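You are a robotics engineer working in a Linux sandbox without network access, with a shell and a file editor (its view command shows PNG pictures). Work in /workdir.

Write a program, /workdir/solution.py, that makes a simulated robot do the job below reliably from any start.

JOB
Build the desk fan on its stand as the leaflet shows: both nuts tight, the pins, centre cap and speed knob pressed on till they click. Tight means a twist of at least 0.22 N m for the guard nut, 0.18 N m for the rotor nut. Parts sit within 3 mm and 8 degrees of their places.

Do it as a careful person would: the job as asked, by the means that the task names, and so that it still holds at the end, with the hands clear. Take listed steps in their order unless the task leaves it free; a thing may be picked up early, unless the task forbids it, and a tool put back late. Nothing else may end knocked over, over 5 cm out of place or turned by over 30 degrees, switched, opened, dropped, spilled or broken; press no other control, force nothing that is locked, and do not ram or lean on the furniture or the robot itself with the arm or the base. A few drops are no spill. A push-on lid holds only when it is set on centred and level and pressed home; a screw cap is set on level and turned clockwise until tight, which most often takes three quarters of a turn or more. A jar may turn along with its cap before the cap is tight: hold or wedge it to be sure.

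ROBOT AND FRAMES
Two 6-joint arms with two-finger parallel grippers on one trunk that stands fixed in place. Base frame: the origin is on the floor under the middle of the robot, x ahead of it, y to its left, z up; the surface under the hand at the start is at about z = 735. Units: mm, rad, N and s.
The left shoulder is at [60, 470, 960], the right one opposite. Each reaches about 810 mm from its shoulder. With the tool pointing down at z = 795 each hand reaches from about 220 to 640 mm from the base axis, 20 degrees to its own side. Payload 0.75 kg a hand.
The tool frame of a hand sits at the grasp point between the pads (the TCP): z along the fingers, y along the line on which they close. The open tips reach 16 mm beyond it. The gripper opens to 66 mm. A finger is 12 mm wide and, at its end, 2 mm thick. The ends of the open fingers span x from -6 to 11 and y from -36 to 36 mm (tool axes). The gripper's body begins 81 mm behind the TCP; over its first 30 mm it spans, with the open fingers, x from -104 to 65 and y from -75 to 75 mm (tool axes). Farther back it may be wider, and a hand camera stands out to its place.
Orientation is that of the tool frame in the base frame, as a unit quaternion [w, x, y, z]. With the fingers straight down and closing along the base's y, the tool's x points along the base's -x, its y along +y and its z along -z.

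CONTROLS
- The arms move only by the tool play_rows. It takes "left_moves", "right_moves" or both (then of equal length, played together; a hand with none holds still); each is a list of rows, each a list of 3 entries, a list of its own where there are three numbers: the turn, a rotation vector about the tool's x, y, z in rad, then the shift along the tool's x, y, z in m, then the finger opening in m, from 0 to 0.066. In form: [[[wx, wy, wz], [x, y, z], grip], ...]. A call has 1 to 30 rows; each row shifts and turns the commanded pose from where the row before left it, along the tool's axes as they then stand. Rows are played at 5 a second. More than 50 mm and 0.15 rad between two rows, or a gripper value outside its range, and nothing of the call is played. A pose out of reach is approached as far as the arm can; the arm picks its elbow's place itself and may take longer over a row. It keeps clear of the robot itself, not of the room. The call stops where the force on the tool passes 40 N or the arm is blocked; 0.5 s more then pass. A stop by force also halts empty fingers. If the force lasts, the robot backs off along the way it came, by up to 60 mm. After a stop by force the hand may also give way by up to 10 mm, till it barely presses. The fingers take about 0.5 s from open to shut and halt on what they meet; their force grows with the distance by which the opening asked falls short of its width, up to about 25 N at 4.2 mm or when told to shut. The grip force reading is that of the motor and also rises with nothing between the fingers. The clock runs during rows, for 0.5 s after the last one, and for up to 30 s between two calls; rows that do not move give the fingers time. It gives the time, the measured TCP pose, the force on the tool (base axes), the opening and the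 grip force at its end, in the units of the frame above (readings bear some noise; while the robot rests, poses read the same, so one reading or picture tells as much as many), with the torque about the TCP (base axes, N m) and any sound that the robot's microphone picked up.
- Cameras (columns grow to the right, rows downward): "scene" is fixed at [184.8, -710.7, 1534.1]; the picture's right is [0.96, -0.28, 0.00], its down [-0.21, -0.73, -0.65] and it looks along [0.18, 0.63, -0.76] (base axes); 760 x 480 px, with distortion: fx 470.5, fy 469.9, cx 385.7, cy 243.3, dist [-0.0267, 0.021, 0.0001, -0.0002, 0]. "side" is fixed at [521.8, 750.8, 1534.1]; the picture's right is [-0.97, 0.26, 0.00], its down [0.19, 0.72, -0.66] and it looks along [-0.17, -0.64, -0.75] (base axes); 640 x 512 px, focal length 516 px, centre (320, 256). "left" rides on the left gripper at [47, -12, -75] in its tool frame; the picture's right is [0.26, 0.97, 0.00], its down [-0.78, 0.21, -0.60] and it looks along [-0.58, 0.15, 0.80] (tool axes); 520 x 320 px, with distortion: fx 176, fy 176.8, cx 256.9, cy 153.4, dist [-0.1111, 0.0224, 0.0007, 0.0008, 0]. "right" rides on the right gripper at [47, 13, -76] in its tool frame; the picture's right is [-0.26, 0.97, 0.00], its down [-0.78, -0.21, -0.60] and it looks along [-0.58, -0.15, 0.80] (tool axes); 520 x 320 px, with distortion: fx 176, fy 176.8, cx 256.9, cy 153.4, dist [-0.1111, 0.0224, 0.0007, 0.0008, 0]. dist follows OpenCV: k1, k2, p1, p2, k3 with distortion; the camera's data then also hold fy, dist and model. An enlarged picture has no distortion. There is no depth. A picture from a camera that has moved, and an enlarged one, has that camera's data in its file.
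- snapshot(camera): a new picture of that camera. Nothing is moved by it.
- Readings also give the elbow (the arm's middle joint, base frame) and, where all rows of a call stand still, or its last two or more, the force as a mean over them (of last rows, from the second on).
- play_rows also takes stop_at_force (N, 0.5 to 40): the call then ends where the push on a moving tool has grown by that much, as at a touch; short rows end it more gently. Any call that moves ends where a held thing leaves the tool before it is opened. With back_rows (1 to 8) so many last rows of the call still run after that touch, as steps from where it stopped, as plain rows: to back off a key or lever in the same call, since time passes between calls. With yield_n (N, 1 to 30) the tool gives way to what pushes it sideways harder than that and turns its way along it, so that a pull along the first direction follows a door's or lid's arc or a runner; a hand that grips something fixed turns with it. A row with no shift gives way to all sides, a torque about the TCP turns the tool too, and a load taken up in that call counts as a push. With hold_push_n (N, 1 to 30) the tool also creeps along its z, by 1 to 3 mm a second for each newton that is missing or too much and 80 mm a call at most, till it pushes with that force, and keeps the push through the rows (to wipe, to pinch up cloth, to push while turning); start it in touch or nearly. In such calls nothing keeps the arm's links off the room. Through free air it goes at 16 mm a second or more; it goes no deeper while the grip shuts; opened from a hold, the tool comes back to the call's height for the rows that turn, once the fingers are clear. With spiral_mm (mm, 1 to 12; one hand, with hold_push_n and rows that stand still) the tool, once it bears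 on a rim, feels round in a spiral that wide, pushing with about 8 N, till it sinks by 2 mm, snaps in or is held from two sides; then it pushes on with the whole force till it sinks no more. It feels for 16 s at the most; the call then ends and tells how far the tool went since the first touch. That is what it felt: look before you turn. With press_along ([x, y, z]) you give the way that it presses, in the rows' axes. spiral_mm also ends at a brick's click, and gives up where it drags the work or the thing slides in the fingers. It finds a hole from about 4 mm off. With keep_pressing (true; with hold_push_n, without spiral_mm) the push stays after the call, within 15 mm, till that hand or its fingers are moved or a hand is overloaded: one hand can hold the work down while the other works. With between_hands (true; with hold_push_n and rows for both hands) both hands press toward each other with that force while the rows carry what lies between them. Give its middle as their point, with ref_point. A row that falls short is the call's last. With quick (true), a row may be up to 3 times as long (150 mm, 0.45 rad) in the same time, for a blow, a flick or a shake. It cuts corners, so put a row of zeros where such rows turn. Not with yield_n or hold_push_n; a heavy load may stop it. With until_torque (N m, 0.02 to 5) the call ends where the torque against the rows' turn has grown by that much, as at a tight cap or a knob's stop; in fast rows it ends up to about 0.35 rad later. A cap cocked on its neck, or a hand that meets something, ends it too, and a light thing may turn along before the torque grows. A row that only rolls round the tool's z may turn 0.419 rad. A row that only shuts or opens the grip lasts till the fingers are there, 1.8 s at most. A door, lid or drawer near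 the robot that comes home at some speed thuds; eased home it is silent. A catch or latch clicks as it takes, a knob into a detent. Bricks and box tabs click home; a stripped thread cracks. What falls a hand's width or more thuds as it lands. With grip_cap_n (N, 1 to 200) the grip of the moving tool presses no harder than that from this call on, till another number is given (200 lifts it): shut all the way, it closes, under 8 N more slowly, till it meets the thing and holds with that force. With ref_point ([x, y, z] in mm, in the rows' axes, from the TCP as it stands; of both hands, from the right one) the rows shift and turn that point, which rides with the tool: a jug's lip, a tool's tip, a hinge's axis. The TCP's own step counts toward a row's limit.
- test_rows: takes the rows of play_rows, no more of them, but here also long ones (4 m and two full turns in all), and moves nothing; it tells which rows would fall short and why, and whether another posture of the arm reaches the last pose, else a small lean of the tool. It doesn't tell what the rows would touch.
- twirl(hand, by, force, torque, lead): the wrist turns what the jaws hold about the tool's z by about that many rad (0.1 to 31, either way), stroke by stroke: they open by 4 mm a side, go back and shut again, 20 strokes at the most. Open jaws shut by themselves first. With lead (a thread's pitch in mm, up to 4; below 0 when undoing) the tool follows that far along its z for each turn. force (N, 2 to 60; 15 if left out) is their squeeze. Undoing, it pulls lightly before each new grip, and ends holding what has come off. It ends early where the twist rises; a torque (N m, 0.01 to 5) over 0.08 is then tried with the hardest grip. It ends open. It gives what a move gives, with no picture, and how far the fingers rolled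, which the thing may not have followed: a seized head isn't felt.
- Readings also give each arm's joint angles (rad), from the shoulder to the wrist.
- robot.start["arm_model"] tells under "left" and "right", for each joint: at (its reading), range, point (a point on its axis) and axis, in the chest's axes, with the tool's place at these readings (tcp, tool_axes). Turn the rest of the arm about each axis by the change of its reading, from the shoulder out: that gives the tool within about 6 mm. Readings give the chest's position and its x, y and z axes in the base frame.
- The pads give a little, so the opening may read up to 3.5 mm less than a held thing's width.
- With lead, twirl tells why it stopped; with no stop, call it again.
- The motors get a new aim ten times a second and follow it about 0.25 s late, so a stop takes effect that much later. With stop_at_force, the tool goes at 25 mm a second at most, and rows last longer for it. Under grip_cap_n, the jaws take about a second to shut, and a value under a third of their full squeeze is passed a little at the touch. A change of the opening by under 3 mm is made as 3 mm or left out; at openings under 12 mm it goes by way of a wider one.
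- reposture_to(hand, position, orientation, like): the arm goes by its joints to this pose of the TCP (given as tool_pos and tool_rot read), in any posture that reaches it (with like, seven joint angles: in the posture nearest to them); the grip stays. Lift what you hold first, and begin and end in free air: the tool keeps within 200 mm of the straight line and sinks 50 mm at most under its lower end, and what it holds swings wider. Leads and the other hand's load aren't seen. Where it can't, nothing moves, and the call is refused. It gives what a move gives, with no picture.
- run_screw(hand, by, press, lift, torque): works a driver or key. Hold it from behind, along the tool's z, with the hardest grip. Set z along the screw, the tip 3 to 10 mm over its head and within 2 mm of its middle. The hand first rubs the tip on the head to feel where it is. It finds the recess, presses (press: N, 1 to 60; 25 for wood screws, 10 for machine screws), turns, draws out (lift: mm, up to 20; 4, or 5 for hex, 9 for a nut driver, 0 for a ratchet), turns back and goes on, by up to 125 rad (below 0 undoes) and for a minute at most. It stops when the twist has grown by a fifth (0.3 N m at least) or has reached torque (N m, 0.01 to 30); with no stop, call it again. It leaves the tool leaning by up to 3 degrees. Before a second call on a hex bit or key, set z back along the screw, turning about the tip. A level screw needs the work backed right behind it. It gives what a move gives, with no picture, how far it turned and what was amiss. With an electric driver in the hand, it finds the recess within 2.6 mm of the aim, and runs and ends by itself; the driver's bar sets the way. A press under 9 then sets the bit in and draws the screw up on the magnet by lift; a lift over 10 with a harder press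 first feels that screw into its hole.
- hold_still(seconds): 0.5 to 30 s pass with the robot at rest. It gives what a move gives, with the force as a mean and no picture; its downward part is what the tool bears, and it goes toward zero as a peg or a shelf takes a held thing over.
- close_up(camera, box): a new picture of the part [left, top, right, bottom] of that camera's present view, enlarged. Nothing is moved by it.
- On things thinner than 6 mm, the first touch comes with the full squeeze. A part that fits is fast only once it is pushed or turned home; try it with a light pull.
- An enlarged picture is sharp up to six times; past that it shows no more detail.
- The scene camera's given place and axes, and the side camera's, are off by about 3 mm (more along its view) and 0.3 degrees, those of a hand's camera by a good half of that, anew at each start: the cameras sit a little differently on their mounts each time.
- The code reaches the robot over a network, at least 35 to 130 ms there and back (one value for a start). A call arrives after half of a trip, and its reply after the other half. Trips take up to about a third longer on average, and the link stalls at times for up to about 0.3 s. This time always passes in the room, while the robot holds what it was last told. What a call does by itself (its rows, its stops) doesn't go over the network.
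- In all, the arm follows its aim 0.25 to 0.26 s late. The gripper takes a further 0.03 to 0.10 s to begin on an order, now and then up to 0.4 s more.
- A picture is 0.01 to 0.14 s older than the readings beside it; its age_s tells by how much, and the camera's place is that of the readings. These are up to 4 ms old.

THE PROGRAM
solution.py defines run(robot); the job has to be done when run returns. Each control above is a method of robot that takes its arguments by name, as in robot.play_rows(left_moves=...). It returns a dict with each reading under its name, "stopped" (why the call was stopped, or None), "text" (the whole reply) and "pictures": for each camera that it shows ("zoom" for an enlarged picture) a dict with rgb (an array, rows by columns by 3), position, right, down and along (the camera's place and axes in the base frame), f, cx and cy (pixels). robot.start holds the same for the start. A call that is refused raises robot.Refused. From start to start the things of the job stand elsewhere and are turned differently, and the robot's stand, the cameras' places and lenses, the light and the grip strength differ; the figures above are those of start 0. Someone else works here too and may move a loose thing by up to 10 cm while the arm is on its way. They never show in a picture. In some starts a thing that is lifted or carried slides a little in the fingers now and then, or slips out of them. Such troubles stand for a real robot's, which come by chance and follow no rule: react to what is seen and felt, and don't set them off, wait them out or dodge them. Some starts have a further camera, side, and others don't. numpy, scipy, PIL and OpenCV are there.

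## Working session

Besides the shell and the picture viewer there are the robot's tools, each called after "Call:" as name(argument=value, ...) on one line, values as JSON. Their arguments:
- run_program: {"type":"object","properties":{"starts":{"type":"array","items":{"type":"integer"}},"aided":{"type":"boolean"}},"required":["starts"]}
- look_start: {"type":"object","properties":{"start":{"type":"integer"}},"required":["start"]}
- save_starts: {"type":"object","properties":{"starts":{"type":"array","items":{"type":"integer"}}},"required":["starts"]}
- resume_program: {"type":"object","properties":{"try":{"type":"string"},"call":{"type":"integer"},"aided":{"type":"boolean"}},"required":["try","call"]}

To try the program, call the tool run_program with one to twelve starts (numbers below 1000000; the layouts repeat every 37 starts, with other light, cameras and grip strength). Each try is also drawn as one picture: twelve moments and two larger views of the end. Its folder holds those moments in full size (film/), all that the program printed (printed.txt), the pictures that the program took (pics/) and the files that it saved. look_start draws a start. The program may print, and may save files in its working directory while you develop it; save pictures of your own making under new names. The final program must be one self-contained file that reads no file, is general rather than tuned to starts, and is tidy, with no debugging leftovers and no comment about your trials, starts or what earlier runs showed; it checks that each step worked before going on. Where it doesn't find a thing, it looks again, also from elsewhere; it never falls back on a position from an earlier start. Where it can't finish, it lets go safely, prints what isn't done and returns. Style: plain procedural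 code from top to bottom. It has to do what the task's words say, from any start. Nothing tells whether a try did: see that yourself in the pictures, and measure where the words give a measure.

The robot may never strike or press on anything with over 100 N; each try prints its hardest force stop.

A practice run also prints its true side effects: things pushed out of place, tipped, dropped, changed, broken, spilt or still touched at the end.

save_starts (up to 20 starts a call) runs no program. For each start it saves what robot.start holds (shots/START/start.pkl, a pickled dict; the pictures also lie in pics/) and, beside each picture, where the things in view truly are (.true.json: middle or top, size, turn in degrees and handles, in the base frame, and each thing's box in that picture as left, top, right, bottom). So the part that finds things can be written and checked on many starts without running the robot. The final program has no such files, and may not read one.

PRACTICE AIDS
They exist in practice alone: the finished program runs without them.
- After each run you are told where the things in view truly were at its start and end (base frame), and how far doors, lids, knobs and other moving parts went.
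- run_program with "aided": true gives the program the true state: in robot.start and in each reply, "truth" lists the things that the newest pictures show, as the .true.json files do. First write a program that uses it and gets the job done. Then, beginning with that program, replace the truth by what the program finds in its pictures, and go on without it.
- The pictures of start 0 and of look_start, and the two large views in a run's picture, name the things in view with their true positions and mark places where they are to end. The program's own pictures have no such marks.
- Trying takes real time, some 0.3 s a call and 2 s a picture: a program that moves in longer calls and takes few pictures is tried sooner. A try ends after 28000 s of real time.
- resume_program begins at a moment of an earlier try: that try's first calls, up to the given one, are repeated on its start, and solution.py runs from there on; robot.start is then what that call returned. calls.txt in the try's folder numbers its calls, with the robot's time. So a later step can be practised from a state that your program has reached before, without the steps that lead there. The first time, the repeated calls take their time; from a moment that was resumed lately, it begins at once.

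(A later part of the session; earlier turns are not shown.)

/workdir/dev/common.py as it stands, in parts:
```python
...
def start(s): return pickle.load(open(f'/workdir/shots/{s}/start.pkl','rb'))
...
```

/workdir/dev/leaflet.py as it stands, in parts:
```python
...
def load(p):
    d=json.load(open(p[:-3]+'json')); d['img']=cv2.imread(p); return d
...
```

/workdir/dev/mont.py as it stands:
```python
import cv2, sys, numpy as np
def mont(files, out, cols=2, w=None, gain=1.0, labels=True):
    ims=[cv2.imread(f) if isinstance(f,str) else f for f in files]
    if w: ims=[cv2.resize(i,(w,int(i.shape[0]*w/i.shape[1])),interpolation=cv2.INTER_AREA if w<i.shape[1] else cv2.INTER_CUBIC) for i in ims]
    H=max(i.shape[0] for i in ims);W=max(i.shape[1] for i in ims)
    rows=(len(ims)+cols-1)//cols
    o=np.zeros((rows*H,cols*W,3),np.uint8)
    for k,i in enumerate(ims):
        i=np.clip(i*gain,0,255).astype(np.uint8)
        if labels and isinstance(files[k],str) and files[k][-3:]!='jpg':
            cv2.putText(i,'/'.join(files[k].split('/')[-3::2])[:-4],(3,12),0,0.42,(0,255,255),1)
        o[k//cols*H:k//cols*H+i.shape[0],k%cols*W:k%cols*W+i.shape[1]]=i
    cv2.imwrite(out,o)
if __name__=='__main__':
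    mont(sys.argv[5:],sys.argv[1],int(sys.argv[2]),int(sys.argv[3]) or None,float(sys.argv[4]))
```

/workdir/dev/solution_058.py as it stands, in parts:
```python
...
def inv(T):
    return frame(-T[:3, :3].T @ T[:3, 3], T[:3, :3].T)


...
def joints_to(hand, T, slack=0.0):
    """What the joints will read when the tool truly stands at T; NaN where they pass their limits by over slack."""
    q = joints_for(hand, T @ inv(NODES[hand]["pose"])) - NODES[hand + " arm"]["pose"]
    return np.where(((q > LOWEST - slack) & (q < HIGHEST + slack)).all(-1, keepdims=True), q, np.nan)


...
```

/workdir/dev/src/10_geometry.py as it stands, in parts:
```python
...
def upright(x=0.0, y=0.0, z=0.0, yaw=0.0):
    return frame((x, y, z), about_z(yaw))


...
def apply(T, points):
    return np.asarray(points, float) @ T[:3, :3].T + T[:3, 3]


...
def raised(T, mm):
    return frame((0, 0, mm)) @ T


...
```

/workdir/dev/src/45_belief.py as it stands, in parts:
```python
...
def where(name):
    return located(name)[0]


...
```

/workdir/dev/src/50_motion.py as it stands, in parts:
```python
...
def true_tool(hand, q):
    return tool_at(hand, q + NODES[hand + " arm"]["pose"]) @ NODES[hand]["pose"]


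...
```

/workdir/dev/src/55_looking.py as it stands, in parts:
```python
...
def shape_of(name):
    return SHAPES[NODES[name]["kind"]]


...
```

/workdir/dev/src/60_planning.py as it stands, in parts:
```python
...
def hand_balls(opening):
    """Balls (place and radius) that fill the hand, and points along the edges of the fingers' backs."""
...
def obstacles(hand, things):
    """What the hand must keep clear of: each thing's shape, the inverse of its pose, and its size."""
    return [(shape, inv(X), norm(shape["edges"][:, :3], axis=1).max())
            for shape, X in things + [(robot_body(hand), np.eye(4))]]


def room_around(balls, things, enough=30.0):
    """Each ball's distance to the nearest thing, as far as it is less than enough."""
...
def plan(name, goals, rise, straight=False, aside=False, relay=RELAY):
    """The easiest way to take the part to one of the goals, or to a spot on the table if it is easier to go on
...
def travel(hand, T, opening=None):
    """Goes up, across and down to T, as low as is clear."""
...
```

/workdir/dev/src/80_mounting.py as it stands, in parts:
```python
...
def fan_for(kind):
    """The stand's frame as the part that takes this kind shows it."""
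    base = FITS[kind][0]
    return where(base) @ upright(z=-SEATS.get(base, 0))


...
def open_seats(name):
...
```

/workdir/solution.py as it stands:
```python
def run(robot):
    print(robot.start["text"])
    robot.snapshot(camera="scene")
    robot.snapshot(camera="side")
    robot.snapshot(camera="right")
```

```bash
cd /workdir && cat dev/src/50_motion.py dev/src/45_belief.py
```

```text
# ---------------------------------------------------------------- moving an arm

# the joints that a small correction may move together
JOINT_SETS = ([0, 1, 2, 3, 4, 5], [0, 2, 3, 4, 5], [0, 1, 3, 4, 5], [0, 3, 4, 5], [0, 2, 5], [2, 4], [0, 5])


def joints_to(hand, T, slack=0.0):
    """What the joints will read when the tool truly stands at T; NaN where they pass their limits by over slack."""
    q = joints_for(hand, T @ inv(NODES[hand]["pose"])) - NODES[hand + " arm"]["pose"]
    return np.where(((q > LOWEST - slack) & (q < HIGHEST + slack)).all(-1, keepdims=True), q, np.nan)


def true_tool(hand, q):
    return tool_at(hand, q + NODES[hand + " arm"]["pose"]) @ NODES[hand]["pose"]


def between(A, B, step=10.0):
    """Poses on the straight way from A to B, without A."""
    way = gap(A, B)
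    n = int(np.ceil(max(norm(way[:3]) / step, norm(way[3:]) * 250 / step, 1e-6)))
    return [nudged(A, way * k / n) for k in range(1, n + 1)]


def send(hand, aims, opening=None, **options):
    """Plays joint aims, split into rows that are short enough."""
    arm, rows = ARMS[hand], []
    arm["opening"] = arm["opening"] if opening is None else opening
    for aim in aims:
        for n in itertools.count(1):
            poses = [tool_at(hand, arm["aim"] + (aim - arm["aim"]) * k / n) for k in range(n + 1)]
            piece = [row_between(A, B, arm["opening"]) for A, B in zip(poses, poses[1:])]
            if all(norm(turn) < 0.145 and norm(shift) < 0.045 for turn, shift, _ in piece):
                break
        rows, arm["aim"] = rows + piece, aim
    for k in range(0, len(rows), 30):
        reply = JOB.robot.play_rows(**{hand + "_moves": rows[k:k + 30]}, **options)
        take_readings(reply)
        if reply["stopped"]:
            arm["aim"] = arm["q"]
            break
    return reply


def rebase(hand, known=False):
    """In free air the aim lies within the joints' play, on a side that may be known; all beyond is drift."""
    arm, play = ARMS[hand], play_at(ARMS[hand]["q"])
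    arm["side"] = np.where(known, arm["side"], np.clip((arm["aim"] - arm["q"] - SAG) / play, -1, 1))
    arm["aim"] = arm["q"] + SAG + arm["side"] * play


def lead(hand, path, opening=None, rest=0):
    """Leads the joints along a path of readings, with aims that are ahead of it by their play."""
    arm, aims = ARMS[hand], []
    for last, q in zip([arm["q"]] + path, path):
        arm["side"] = arm["side"] + np.clip(abs(q - last) / 0.002, 0, 1) * (np.sign(q - last) - arm["side"])
        aims.append(q + SAG + arm["side"] * play_at(q))
    return send(hand, aims + aims[-1:] * rest, opening)


def follow(hand, path, opening=None, rest=0):
    """Moves through free air."""
    arm, start = ARMS[hand], ARMS[hand]["q"]
    reply = lead(hand, path, opening, rest)
    if reply["stopped"]:
        raise Trouble(f"the {hand} arm was stopped: {reply['stopped']}")
    if len(path) == 1:
        arm["side"] = np.sign(arm["q"] - start)
    unlikely = np.maximum(play_at(arm["q"]) - arm["side"] * (arm["aim"] - arm["q"] - SAG), 0)
    rebase(hand, abs(arm["q"] - start) > 0.0015 + 0.25 * unlikely)
    if "out of reach" in reply["text"] and norm(gap(tool_at(hand, arm["q"]), tool_at(hand, path[-1]))[:3]) > 5:
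        raise Trouble(f"the {hand} arm fell short")


def path_through(hand, poses):
    path = joints_to(hand, np.array(poses), 0.06)
    if np.isnan(path).any():
        raise Trouble(f"out of the {hand} arm's reach")
    return list(path)


def slide_to(hand, T, step=15.0, opening=None, rest=0):
    return follow(hand, path_through(hand, between(where(hand), T, step)), opening, rest)


def push_to(hand, T, step=3.0):
    """Like slide_to, but the tool may be held back on its way."""
    lead(hand, path_through(hand, between(where(hand), T, step)), rest=1)


def bear(hand, force, point=TIP, sideways=(0, 0)):
    """Makes the soft joints press this point of the tool down, and sideways, with so many N and with nothing else."""
    arm = ARMS[hand]
    J = jacobian(hand, arm["q"], apply(tool_at(hand, arm["q"]), point))[:3]
    twist = np.r_[sideways, -force] @ J / 1000 / STIFFNESS
    arm["side"] = np.clip(2 * twist / play_at(arm["q"]), -1, 1)
    aim = arm["q"] + SAG + arm["side"] * play_at(arm["q"]) + twist
    rows = 1 + int(norm(gap(tool_at(hand, arm["aim"]), tool_at(hand, aim))[:3]) / 6)
    return send(hand, [*np.linspace(arm["aim"], aim, rows + 1)[1:], aim])


def press(hand, point, forces, sink, over=None):
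    """Bears down with one force after the other, till something clicks, or the tool's point has sunk by so many mm
    or slips aside. The point may be kept over a place."""
    start = apply(where(hand), point)
    for force in forces:
        now = apply(where(hand), point)
        astray = (now - (start if over is None else over))[:2]
        if JOB.clicks or start[2] - now[2] >= sink or norm(astray) > 4:
            break
        reply = bear(hand, force, point, -1.2 * astray * (over is not None))
        if reply["stopped"] or "out of reach" in reply["text"]:
            break
        say("bear", force, ARMS[hand]["force"], apply(where(hand), point) - (start if over is None else over))  # dev


def settle(hand, T, within=(0.7, 1.5, 0.8), point=(0, 0, 0)):
    """Corrects the tool until its point is at T within so many mm sideways, mm in height and degrees. Gives up where
    something holds the tool up."""
    arm, heights = ARMS[hand], [0, 0]
    weights = 1 / np.array([within[0]] * 2 + [within[1]] + [within[2] * DEG] * 3)
    for _ in range(6):
        miss = gap(where(hand) @ frame(point), T @ frame(point))
        if norm(miss[:3]) > 20:
            raise Trouble(f"the {hand} hand is far from where it should be")
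        if norm(miss[:2]) < within[0] and abs(miss[2]) < within[1] and norm(miss[3:]) < within[2] * DEG:
            return True
        heights.append(-miss[2])
        if min(heights[-3:]) > within[1] and heights[-1] > 0.7 * heights[-3]:
            break
        miss[2] *= not -within[1] < miss[2] < 0
        J = jacobian(hand, arm["q"], apply(tool_at(hand, arm["q"]), point)) * weights[:, None]
        steps, costs = np.zeros((len(JOINT_SETS), 6)), []
        for step, free in zip(steps, JOINT_SETS):
            step[free] = np.linalg.solve(J[:, free].T @ J[:, free] + np.eye(len(free)) / 0.03 ** 2,
                                         J[:, free].T @ (miss * weights))
            doubt = (0.15 * play_at(arm["q"]) * abs(np.sign(step) - arm["side"]) + 0.0004) * (step != 0)
            costs.append(norm(miss * weights - J @ step) ** 2 + norm(J * doubt) ** 2)
        follow(hand, [arm["q"] + 0.8 * steps[np.argmin(costs)]])
    return False


def set_fingers(hand, opening, wait=2, **options):
    return send(hand, [ARMS[hand]["aim"]] * wait, opening, **options)


# ---------------------------------------------------------------- where everything is: one Kalman filter
# Each node has a pose in its parent's frame (None is the room). A hand hangs on its arm's six unknown joint
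# offsets, a hand camera and a held part on the hand, and a mounted part on the stand.

SLACK = spread(0.8, 0.2)  # what the joint offsets leave unexplained
SLACK_FADES = 0.7  # rad of joint travel


def add_node(name, parent, pose, cov, **more):
    NODES[name] = {"parent": parent, "pose": pose, "slot": slice(len(JOB.cov), len(JOB.cov) + 6), **more}
    JOB.cov = block_diag(JOB.cov, cov)


def put_node(name, parent, pose, cov):
    """Forgets what was known of the node and begins anew."""
    node = NODES[name]
    node.update(parent=parent, pose=pose)
    JOB.cov[node["slot"]], JOB.cov[:, node["slot"]] = 0, 0
    JOB.cov[node["slot"], node["slot"]] = cov


def located(name):
    """A node's pose in the room, and how the filter's state nudges it."""
    if name is None:
        return np.eye(4), np.zeros((6, len(JOB.cov)))
    node = NODES[name]
    outer, A = located(node["parent"])
    if "hand" in node:
        q = ARMS[node["hand"]]["q"] + node["pose"]
        A[:, node["slot"]] = jacobian(node["hand"], q)
        return tool_at(node["hand"], q), A
    X = outer @ node["pose"]
    A = lever(X[:3, 3] - outer[:3, 3]) @ A
    A[:, node["slot"]] += block_diag(outer[:3, :3], outer[:3, :3])
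    return X, A


def where(name):
    return located(name)[0]


def relative(name, other):
    """A node's pose in the room, and how the state nudges it against the other node."""
    (X, A), (Y, B) = located(name), located(other)
    return X, A - lever(X[:3, 3] - Y[:3, 3]) @ B


def learn(A, info, pull):
    """Takes in a measurement of the nudge A @ state, given as its information and information times value."""
    gain = JOB.cov @ A.T @ np.linalg.inv(np.eye(6) + info @ A @ JOB.cov @ A.T)
    step = gain @ pull
    JOB.cov = JOB.cov - gain @ info @ A @ JOB.cov
    JOB.cov = (JOB.cov + JOB.cov.T) / 2
    for node in NODES.values():
        part = step[node["slot"]]
        node["pose"] = node["pose"] + part if "hand" in node else nudged(node["pose"], part)


def pin_down(name, other, pose, cov):
    """Takes in that a node stands at pose in the other's frame, within cov in that frame's axes."""
    (X, A), Y = relative(name, other), where(other)
    info = np.linalg.inv(turned(cov, Y[:3, :3]))
    learn(A, info, info @ gap(X, Y @ pose))


def hang(name, parent):
    """From now on the node rides with this parent."""
    (X, A), Y, slot = relative(name, parent), where(parent), NODES[name]["slot"]
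    F = np.eye(len(JOB.cov))
    F[slot] = block_diag(Y[:3, :3].T, Y[:3, :3].T) @ A
    JOB.cov = F @ JOB.cov @ F.T
    NODES[name].update(parent=parent, pose=inv(Y) @ X)


def loosen(name, cov):
    """The node may have moved by cov, in its parent's axes."""
    JOB.cov[NODES[name]["slot"], NODES[name]["slot"]] += cov


def take_readings(reply):
    JOB.clicks += any(line.startswith("heard") and "snap" in line for line in reply["text"].split("\n"))
    for hand, arm in ARMS.items():
        q, rough = joints_for(hand, read_pose(reply, hand)), read_joints(reply, hand)
        q = q if abs(q - rough).max() < 0.05 else rough
        keep, node = np.exp(-norm((q - arm["q"]) * [1, 1, 1, 1, 1, 0.5]) / SLACK_FADES), NODES[hand]
        node["pose"] = nudged(np.eye(4), keep * gap(np.eye(4), node["pose"]))
        JOB.cov[node["slot"]] *= keep
        JOB.cov[:, node["slot"]] *= keep
        loosen(hand, (1 - keep ** 2) * SLACK)
        twist = read_pose(reply, hand)[:3, 2] @ reply[hand + "_torque"]
        arm.update(q=q, width=reply[hand + "_grip_width"], twist=twist)
        arm["force"] = np.array(reply[hand + "_force"])  # dev


def begin(robot):
    JOB.robot = robot
    for hand in HANDS:
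        T = read_pose(robot.start, hand)
        q = joints_for(hand, T)
        ARMS[hand] = {"q": q, "aim": q + SAG, "side": np.zeros(6), "opening": 66.0}
        at_tips = jacobian(hand, joints_for(hand, pointing((400, 150 * SIDE[hand], JOB.table + 100))))[:3] / 6
        offsets = np.linalg.inv(np.diag((np.array([2, 2, 2.5, 3, 3, 3]) * DEG) ** -2) + at_tips.T @ at_tips)
        add_node(hand + " arm", None, np.zeros(6), offsets, hand=hand)
        add_node(hand, hand + " arm", np.eye(4), SLACK)
    for name, picture in robot.start["pictures"].items():
        CAMERAS[name] = view_of(picture)
        if name in HANDS:
            mount = inv(read_pose(robot.start, name)) @ CAMERAS[name]["pose"]
            add_node(name + " camera", name, mount, spread(1.8, 0.2))
        else:
            add_node(name + " camera", None, CAMERAS[name]["pose"], spread(4, 0.3))
    take_readings(robot.start)
```

```bash
cd /workdir && cp dev/solution_058.py solution.py && cat dev/dry.py dev/lib.py | head -90; cat dev/exp/base.py | head -120
```

```text
# kinematic dry run from the survey checkpoints: python dry.py starts [jitter seed]
import sys,glob as _g;sys.path.insert(0,'/workdir/dev')
exec(open('/workdir/dev/lib.py').read());exec(open('/workdir/dev/off.py').read().replace('from lib import *',''));exec(open('/workdir/dev/chk.py').read().replace('from off import *','').split("if __name__")[0])
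import warnings;warnings.simplefilter('ignore')
LOG=[];W={}
def say(*a): LOG.append(' '.join(str(x) for x in a))
def checkpoint(*a): pass
def state(*a): pass
def rel(*a): return ''
def lead(hand,path,opening=None,rest=0):
    a=ARMS[hand];a['q']=path[-1];a['aim']=path[-1];a['opening']=a['opening'] if opening is None else opening
    return {'stopped':None,'text':''}
follow=lead
def bear(*a,**k): pass
def set_fingers(hand,opening,wait=2,**o): ARMS[hand]['opening']=opening;ARMS[hand]['width']=opening or W['w']-1;return {'stopped':None}
_grasp=grasp
def grasp(name,way): W['w']=way['width'];W['n']+=1;_grasp(name,way)
def look(*a,**k): return {'match':1}
def look_at_fan(*a,**k): pass
def take_stock(): pass
def loosen(*a): pass
def enter(hand,name,seat,gate): line_up(hand,name,seat,gate);push_to(hand,tool_for(name,seat,max(gate-5.5,seat[2,3]-2)),2)
def press(hand,point,forces,sink):
    if forces[-1]>20: JOB.clicks+=1
def feel_round(hand): pass
def check_seat(*a): pass
def screw_on(name):
    hand,seat=bring(name);enter(hand,name,seat,FITS[name][1]);push_to(hand,tool_for(name,seat,seat[2,3]));release(hand,name)
_release=release
def release(hand,name):
    kind=NODES[name]['kind'];base=FITS[kind][0];X=fan_for(kind)@nearest_seat(name)
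    let_go(hand,name,base);NODES[name]['pose']=inv(where(base))@X
def put_down(hand,name,X):
    travel(hand, raised(X @ inv(NODES[name]["pose"]), 18));slide_to(hand,X @ inv(NODES[name]["pose"]));let_go(hand,name,None);NODES[name]['pose']=NODES[name]['rest']=X
RACK={2:(468,-296),6:(371,-341),7:(374,-542),12:(323,-388),13:(371,-294),15:(419,-293),16:(319,-343),17:(323,-340),3:(371,-389),11:(323,-343)}
def prepare(s,jit=0):
    restore(ck(s));JOB.robot=SimpleNamespace(Refused=ZeroDivisionError);JOB.tried=[];JOB.cov*=1e-6
    T=truth(s);pins=[X for k,X in T if k=='pin']
    if s in(10,12,13):
        for k,X in enumerate(pins): NODES['pin %d'%(k+1)].update(pose=X,rest=X)
    if 'spacer' not in NODES:
        X=[X for k,X in T if k=='spacer'][0];add_node('spacer',None,X,spread(0.01,0.01),kind='spacer',rest=X)
    if s in RACK: NODES['rack']['pose']=upright(*RACK[s],735)
    if s==11: JOB.edge=195;JOB.ground[:45]=0
def load(s):
    n,a,j=pickle.load(open(f'/tmp/pre{s}.pkl','rb'));NODES.clear();NODES.update(n);ARMS.update(a);vars(JOB).update(j);JOB.robot=SimpleNamespace(Refused=ZeroDivisionError);W['n']=0
def jitter(rng,n=3):
    for name in rng.permutation([p for p in loose_parts() if 'guard'!=p[-5:]])[:n]:
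        spots,_=free_spots(name);d=norm((spots-where(name))[:,:2,3],axis=1);k=np.flatnonzero((d<100)&(d>50))
        if len(k): NODES[name]['pose']=NODES[name]['rest']=spots[rng.choice(k)]
def dry(s,jit=0):
    prepare(s);LOG.clear();W['n']=0;t=time.process_time();res='ok';rng=np.random.default_rng(jit*100+s)
    if jit: jitter(rng,8)
    for name in STEPS:
        say('=====',name);JOB.clicks=0
        pickle.dump((NODES,ARMS,{k:v for k,v in vars(JOB).items() if k!='robot'}),open(f'/tmp/pre{s}.pkl','wb'))
        try: carry_out(name)
        except Trouble as e: res='FAIL %s: %s'%(name,e);break
    site=[l for l in LOG if l.startswith('SITE')][0]
    hard=[' '.join(l.split()[1:3])[:8].replace(' l','').replace(' r','')+'='+l.split('cost ')[1].split()[0][:3] for l in LOG if l.startswith('PLAN') and 'True' in l and float(l.split('cost ')[1].split()[0])>3.5]
    print(s,'e%d'%JOB.edge,site.split('->')[1].split('cost')[0],'aside',sum(l.startswith('ASIDE') for l in LOG),'grips',W['n'],'%.0fs'%(time.process_time()-t),res,hard,flush=True)
    open(f'/tmp/dry{s}.txt','w').write('\n'.join(LOG))
    cv2.imwrite(f'/tmp/dry{s}.png',plot(JOB.planned)[:,100:1250])
if __name__=='__main__':
    for s in eval(sys.argv[1]): dry(s,int(sys.argv[2]) if len(sys.argv)>2 else 0)
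import glob as _g, sys as _s
_s.path.insert(0,'/workdir/dev')
for _f in sorted(_g.glob('/workdir/dev/src/*.py')): exec(compile(open(_f).read(),_f,'exec'))
import pickle, json, time
from mont import mont
np.set_printoptions(precision=2,suppress=True,linewidth=200)
def draw(view, items, screen=None, scale=1, gain=1.2, text=None):
    im=np.clip(view['rgb'][:,:,::-1]*gain,0,255).astype(np.uint8)
    if scale!=1: im=cv2.resize(im,None,fx=scale,fy=scale,interpolation=cv2.INTER_CUBIC)
    im=np.ascontiguousarray(im)
    for k,(shape,X) in enumerate(items):
        m=sample(shape,X,view,screen,4.0,1500)
        if not len(m['w']): continue
        uv,n,J=imaged(m,X,view);off,cl=nearest_edges(view,uv,n,2.5)
        for p,ok in zip((uv+0.5)*scale-0.5,(cl>0.5)&(abs(off)<1.3)):
            cv2.circle(im,tuple(int(v) for v in np.round(p*16)),10,((0,255,0),(255,255,0),(0,255,255))[k%3] if ok else (0,0,255),-1,cv2.LINE_AA,4)
    if text: cv2.putText(im,text,(3,14),0,0.45,(0,255,255),1)
    return im
def say(*a): print(*a)
def seen(*a): pass
import gzip, pickle, traceback, os, time
np.set_printoptions(precision=2,suppress=True,linewidth=200)
DEV=SimpleNamespace(n=0,log=open('log.txt','w'),data=[],t=0.0,calls=0,hand=None,real=time.time())
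def say(*a):
    print('%6.1f c%d'%(DEV.t,DEV.calls),*a,file=DEV.log,flush=True)
def drawn(view, items, screen=None, text=None):
    im=view['rgb'][:,:,::-1].astype(np.float32);im=np.ascontiguousarray(np.clip(im*np.clip(110/im.mean(),1,2.5),0,255).astype(np.uint8))
    for k,(shape,X) in enumerate(items):
        m=sample(shape,X,view,screen,5.0,900)
        if not len(m['w']): continue
        uv,n,J=imaged(m,X,view);off,cl=nearest_edges(view,uv,n,2.5)
        for p,ok in zip(uv,(cl>0.5)&(abs(off)<1.3)):
            cv2.circle(im,tuple(int(v) for v in np.round(p*16)),12,(0,255,0) if ok else (0,0,255),-1,cv2.LINE_AA,4)
    if text: cv2.putText(im,text,(3,14),0,0.5,(0,255,255),1)
    return im
def seen(name,view,shape,found,screen,good,X):
    DEV.n+=1;g=gap(X,found['pose'])
    txt='%03d %s %s m%.2f n%d s%.0f %s'%(DEV.n,view['camera'],name,found['match'],found['count'],found['surprise'],'' if good else 'BAD')
    say('  see',txt,g[:3].round(1),(g[3:]/DEG).round(1))
    cv2.imwrite('v%03d.jpg'%DEV.n,drawn(view,[(shape,found['pose'])],screen,txt),[1,85])
    if view['camera'] in HANDS: DEV.data.append(dict(n=DEV.n,name=name,cam=view['camera'],q=ARMS[view['camera']]['q'].copy(),rel=inv(view['pose'])@found['pose'],R=view['pose'][:3,:3],info=found['info'],good=good,parent=NODES[name]['parent'],match=found['match']))
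def photo(camera,p,size=30,text=''):
    v=zoom(camera,np.array([p],float),size)
    if v is not None:
        DEV.n+=1;cv2.imwrite('v%03d.jpg'%DEV.n,drawn(v,[],None,'%03d %s'%(DEV.n,text)),[1,85]);say('  photo',DEV.n,camera,text)
class Spy:
    def __init__(s,r): s.r=r;s.start=r.start;s.Refused=r.Refused
    def __getattr__(s,k):
        def f(**kw):
            r=getattr(s.r,k)(**kw);DEV.calls+=1
            if 'time' in r:
                DEV.t=r['time']
                extra=[l for l in r['text'].split('\n') if not l.startswith(('stop','time:','left_','right_','chest','left joints allow','right joints allow'))]
                if extra or r.get('stopped'): say('  <',k,r.get('stopped'),extra)
            return r
        return f
KIND={'fan stand':'stand','brass spacer':'spacer','rotor hub':'hub','fan blade':'blade','hub cover':'cover','guard pin':'pin'}
def true_pose(t):
    k=KIND.get(t['name'],t['name']);X=upright(*t['centre'][:2],735,t['yaw']*DEG)
    if k=='stand': X=X@upright(0,35)
    if k=='blade': X=X@upright(-29,0)
    if k=='pin': X=X@frame((0,0,6.45),rot((0,PI/2,0)))
    return k,X
def from_truth(truth):
    n={}
    for t in truth:
        k,X=true_pose(t);n[k]=n.get(k,0)+1
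        add_node(k+(' %d'%n[k] if k in('blade','pin') else ''),None,X,spread((2,2,0.1),(0.05,0.05,0.01 if k in ROUND and k!='pin' else 3)),kind=k)
job_run=run
def main(robot): job_run(robot)
def run(robot):
    try: main(Spy(robot))
    except Exception: print(traceback.format_exc().strip().split("\n")[-1][:150]);say(traceback.format_exc())
    say('end; real',round(time.time()-DEV.real))
    pickle.dump((DEV.data,NODES,JOB.cov,ARMS,CAMERAS and {k:{a:b for a,b in v.items() if a in('pose','f','dist','centre','size')} for k,v in CAMERAS.items()}),open('state.pkl','wb'))
def checkpoint(tag):
    cams={k:{a:b for a,b in v.items() if a in('pose','f','dist','centre','size')} for k,v in CAMERAS.items()}
    job={k:v for k,v in vars(JOB).items() if k!='robot'}
    with gzip.open('ck_%s.pkl.gz'%tag.replace(' ','_'),'wb') as f: pickle.dump((NODES,ARMS,cams,job,DEV.calls,DEV.t),f)
    say('CHECKPOINT',tag,'real',round(time.time()-DEV.real))
def restore(robot,path):
    n,a,c,job,DEV.calls,DEV.t=pickle.load(gzip.open(path));NODES.update(n);ARMS.update(a);CAMERAS.update(c);vars(JOB).update(job);JOB.robot=robot
def azimuth(hand,p): return np.arctan2(*(np.array(p)-SHOULDER[hand])[1::-1])
def state(h,tag=''):
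    a=ARMS[h];say(tag,'tip',apply(where(h),TIP).round(1),'w',a['width'],'F',a['force'],'pre',gap(tool_at(h,a['q']),tool_at(h,a['aim']-SAG))[:3].round(1))
def rel(name,other='stand'):
    g=inv(where(other))@where(name);return '%s rel %s %s'%(name,g[:3,3],(rotvec(g)/DEG).round(1))
```

```bash
cd /workdir && export OMP_NUM_THREADS=1 && cat > /tmp/k.py <<'EOF'
import sys,gzip
exec(open('/workdir/dev/lib.py').read())
def rs(path):
    n,a,c,job,_,_=pickle.load(gzip.open(path));NODES.clear();NODES.update(n);ARMS.update(a);CAMERAS.update(c);vars(JOB).update(job)
rs('/workdir/runs/057_start48/ck_stand.pkl.gz')
name=kind='knob';seats=open_seats(name)
way=plan(name,fan_for(kind)@seats,28.2-SEATS[kind]+22)
print(way['hand'],way['cost'])
T=way['goal']@way['grip'];S=where('stand')
for z in (167,155,136,110,98): print('axis z',z,'in tool',apply(inv(T)@S,(0,0,z)))
b=hand_balls(26);w=np.c_[apply(T,b[:,:3]),b[:,3]]
r=room_around(w,obstacles('left',[(shape_of('stand'),S)]),60.)
for k in np.argsort(r)[:8]: print(b[k],r[k])
k=np.flatnonzero(b[:,2]<-60)
for k in k[np.argsort(r[k])[:6]]: print('body',b[k],r[k])
print(shape_of('stand')['tubes'])
# the right arm's way
NODES['knob']['pose']=NODES['knob']['rest']=upright(550,-14,735)
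NODES['stand']['pose']=upright(343.2,-10.3,S[2,3],17*DEG)
way=plan(name,fan_for(kind)@seats,28.2-SEATS[kind]+22);print(way['hand'],way['cost'],way['opening'],ARMS['right']['opening'])
def follow(hand,path,opening=None,rest=0):
    path=[ARMS[hand]['q']]+path
    print([true_tool(hand,q)[:3,3].round() for q in path])
    for o in (66,40,0):
        b=hand_balls(o);m=[]
        for a,c in zip(path,path[1:]):
            for q in np.linspace(a,c,200): m.append(room_around(np.c_[apply(true_tool(hand,q),b[:,:3]),b[:,3]],obstacles(hand,[(shape_of('stand'),where('stand'))])[:1]).min())
        print(o,min(m))
travel('right',raised(where(name)@way['grip'],35),way['opening'])
EOF
python /tmp/k.py
```

```text
left 2.4571098407543475
axis z 167 in tool [  43.26   79.27 -141.  ]
axis z 155 in tool [  46.37   79.27 -129.41]
axis z 136 in tool [  51.29   79.27 -111.06]
axis z 110 in tool [ 58.02  79.27 -85.94]
axis z 98 in tool [ 61.12  79.27 -74.35]
[  7.5 -14.   15.    1. ] 7.3705904774488324
[ 7.5 14.  15.   1. ] 7.3705904774488324
[ 3.75 14.   15.    1.  ] 8.341161896583277
[  3.75 -14.    15.     1.  ] 8.341161896583277
[  0. -14.  15.   1.] 9.31173331571772
[ 0. 14. 15.  1.] 9.31173331571772
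[  3.25 -15.3    9.     2.  ] 11.16523788754603
[ 3.25 15.3   9.    2.  ] 11.165237887546088
body [ 16.  60. -97.  17.] 16.854321138453244
body [ 50.  12. -84.  16.] 18.166909254190685
body [ 16.  27. -65.  10.] 22.528863395633586
body [ 16.  30. -97.  17.] 26.81020882787611
body [-16.  60. -97.  17.] 27.453411852830683
body [   0.    0. -135.   42.] 32.70060725907824
[[   0.      0.     60.      0.      0.     93.7    37.85   37.85    0.      1.  ]
 [   0.      0.     97.7     0.      0.    109.5    16.     16.      0.      2.  ]
 [   0.      0.    109.5     0.      0.    118.7     5.95    5.95    0.      2.  ]
 [   0.      0.    136.4     0.      0.    166.      3.95    3.95    0.      2.  ]
 [   0.   -112.1    19.2     0.   -112.1    28.2     2.95    2.95    0.      3.  ]]
right 1.1942720786724168 40.0 66.0
[array([  64., -245.,  994.]), array([547., -17., 813.]), array([547., -17., 793.])]
66 18.358081989624043
40 11.747442047952378
0 8.372676349242315
```

```bash
cd /workdir && cat > solution.py <<'EOF'
import numpy as np, cv2, pickle
def run(robot):
    print("\n".join(l for l in robot.start["text"].split("\n") if l.startswith("left")))
    out=[]
    for cam in ("scene","side"):
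        p=robot.snapshot(camera=cam)["pictures"][cam]
        d=np.array([340,-50,860.])-p["position"]
        u=p["cx"]+p["f"]*(d@p["right"])/(d@p["along"]);v=p["cy"]+p["f"]*(d@p["down"])/(d@p["along"])
        z=robot.close_up(camera=cam,box=[int(u-85),int(v-85),int(u+85),int(v+85)])["pictures"]["zoom"]
        out.append(z)
    pickle.dump((out,{k:v for k,v in robot.start.items() if k!="pictures"}),open("zz.pkl","wb"))
    cv2.imwrite("both.png",np.hstack([cv2.resize(np.uint8(255*(z["rgb"][:,:,::-1]/255.)**0.55),(800,800)) for z in out]))
EOF
```

```text
(no output)
```

Call:
resume_program(try="057_start48", call=195)

```text
start 48: the program ran to its end; ended at 244 s after 4 calls; force stops 0; side effects: df knob is still touched; df base is still touched; picture: runs/059_start48/film.png
truly, at the start (base frame, mm): fan stand middle [493.0, 45.0, 818.0], turned -98.0 degrees; rear guard middle [481.0, 404.0, 757.0], turned 3.0 degrees; brass spacer middle [288.0, 260.0, 740.0], turned 60.0 degrees; rotor hub middle [398.0, 265.0, 744.0], turned -86.0 degrees; fan blade middle [299.0, 94.0, 748.0], turned 62.0 degrees; fan blade middle [291.0, 7.0, 748.0], turned -10.0 degrees; fan blade middle [260.0, -167.0, 748.0], turned -162.0 degrees; fan blade middle [349.0, -186.0, 748.0], turned -90.0 degrees; hub cover middle [335.0, 353.0, 742.0], turned 173.0 degrees; front guard middle [510.0, -182.0, 768.0], turned -161.0 degrees; guard nut middle [233.0, 197.0, 741.0], turned 167.0 degrees; rotor nut middle [240.0, 339.0, 745.0], turned 138.0 degrees; guard pin middle [494.0, -363.0, 742.0], turned 104.0 degrees; guard pin middle [329.0, -274.0, 742.0], turned 160.0 degrees; guard pin middle [434.0, -351.0, 742.0], turned -51.0 degrees; guard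 pin middle [220.0, 32.0, 742.0], turned 92.0 degrees
truly, at the end (base frame, mm): fan stand middle [304.0, -20.0, 818.0], turned 16.0 degrees; rear guard middle [481.0, 404.0, 757.0], turned 3.0 degrees; brass spacer middle [288.0, 260.0, 740.0], turned 60.0 degrees; rotor hub middle [398.0, 265.0, 744.0], turned -86.0 degrees; fan blade middle [498.0, 211.0, 748.0], turned 61.0 degrees; fan blade middle [346.0, 186.0, 748.0], turned -40.0 degrees; fan blade middle [260.0, -167.0, 748.0], turned -162.0 degrees; fan blade middle [349.0, -186.0, 748.0], turned -90.0 degrees; hub cover middle [335.0, 353.0, 742.0], turned 173.0 degrees; front guard middle [510.0, -182.0, 768.0], turned -161.0 degrees; guard nut middle [233.0, 197.0, 741.0], turned 167.0 degrees; rotor nut middle [240.0, 339.0, 745.0], turned 138.0 degrees; guard pin middle [494.0, -363.0, 742.0], turned 104.0 degrees; guard pin middle [329.0, -274.0, 742.0], turned 160.0 degrees; guard pin middle [434.0, -351.0, 742.0], turned -51.0 degrees; guard pin middle [269.0, 138.0, 742.0], turned 151.0 degrees
left_tool_pos: [321.1, -89.1, 794.9]
left_tool_rot: [0.39, 0.177, 0.902, -0.059]
left_force: [-2.8, -4.3, 15.1]
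left_torque: [1.51, 0.2, 0.55]
left_grip_width: 24.6
left_gripper_force: 32.4
left_joint angles: [1.332, 0.913, 0.0, 1.234, -1.033, 0.78, 1.634]
left_elbow: [124.9, 203.8, 1096.1]
left joints allow a turn about the tool's z of: [1.92, -1.396]
```

View /workdir/runs/059_start48/both.png

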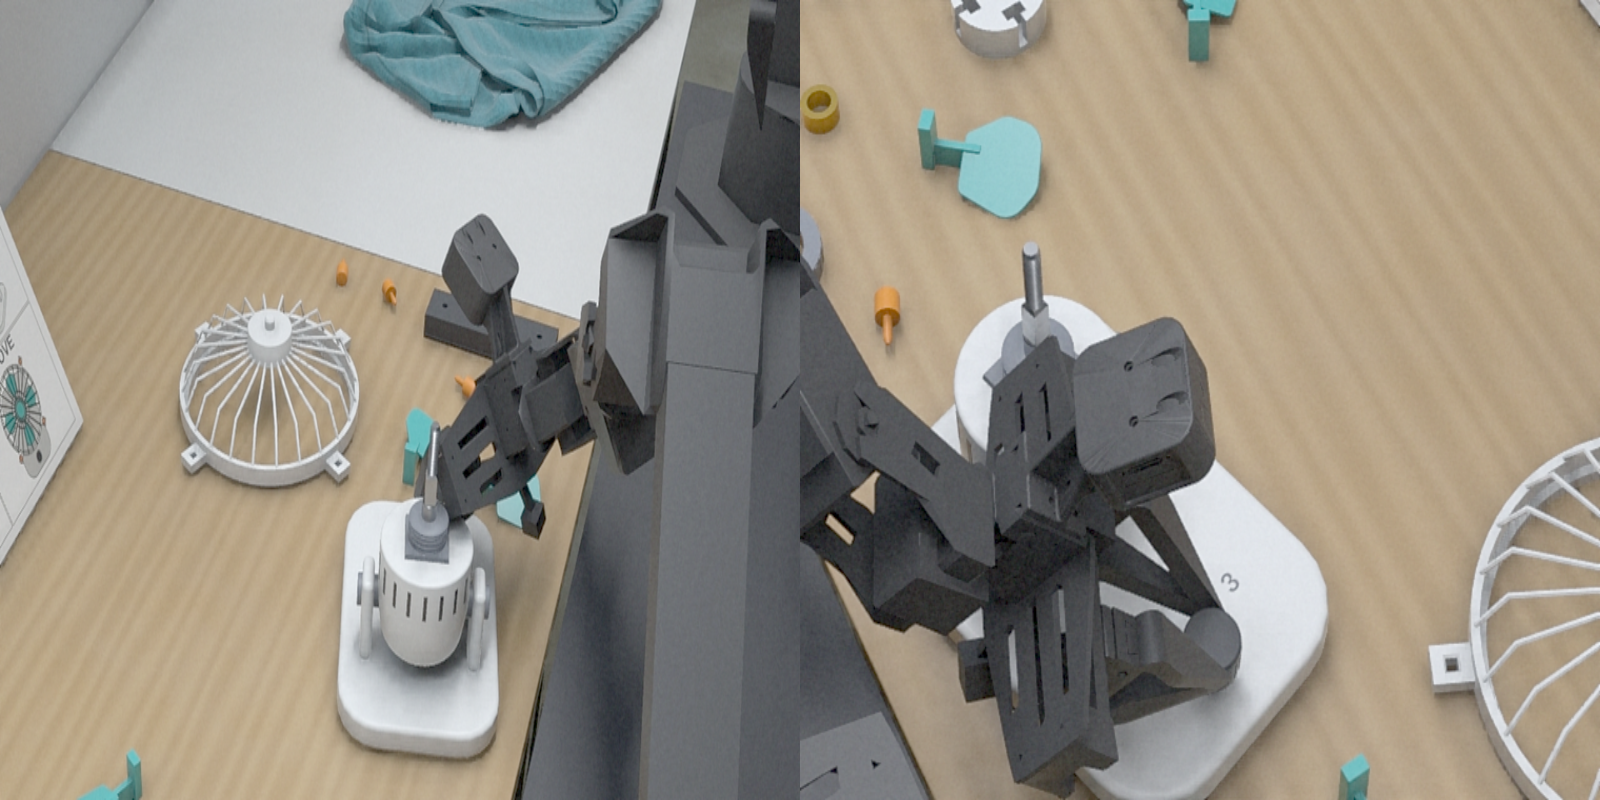

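```bash
cd /workdir && cp dev/solution_058.py solution.py && cat >> /tmp/k.py <<'EOF'
rs('/workdir/runs/057_start48/ck_stand.pkl.gz')
q=np.array([1.332, 0.913, 1.234, -1.033, 0.78, 1.634])
T2=true_tool('left',q);print(T2);print(T);print(joints_to('left',T))
S=where('stand')
for z in (167,155,136,110,98): print('axis z',z,'in tool',apply(inv(T2)@S,(0,0,z)))
b=hand_balls(26);w=np.c_[apply(T2,b[:,:3]),b[:,3]]
r=room_around(w,obstacles('left',[(shape_of('stand'),S)]),60.)
for k in np.argsort(r)[:8]: print(b[k],r[k])
EOF
OMP_NUM_THREADS=1 python /tmp/k.py | tail -22
```

```text
[[ -0.62   0.41   0.67 315.5 ]
 [  0.31   0.91  -0.28 -96.53]
 [ -0.72   0.04  -0.69 790.91]
 [  0.     0.     0.     1.  ]]
[[ -0.85   0.47   0.23 328.63]
 [  0.45   0.88  -0.12 -98.42]
 [ -0.26  -0.    -0.97 777.12]
 [  0.     0.     0.     1.  ]]
[ 1.18  1.11  0.68 -0.18  1.18  0.79]
axis z 167 in tool [ -35.69   91.67 -118.45]
axis z 155 in tool [ -27.04   91.22 -110.15]
axis z 136 in tool [-13.35  90.49 -97.  ]
axis z 110 in tool [  5.4   89.5  -79.01]
axis z 98 in tool [ 14.05  89.04 -70.7 ]
[ 16.  60. -97.  17.] 0.19052151717595578
[-16.  60. -97.  17.] 2.8549866685516925
[ 50.  12. -84.  16.] 9.684923892039691
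[   0.    0. -135.   42.] 10.304082310846752
[ 16.  27. -65.  10.] 13.999587471991802
[ 16.  30. -97.  17.] 14.424800139115632
[ 7.5 14.  15.   1. ] 15.293480375418536
[ 16.  27. -42.  10.] 16.317394791065247
```

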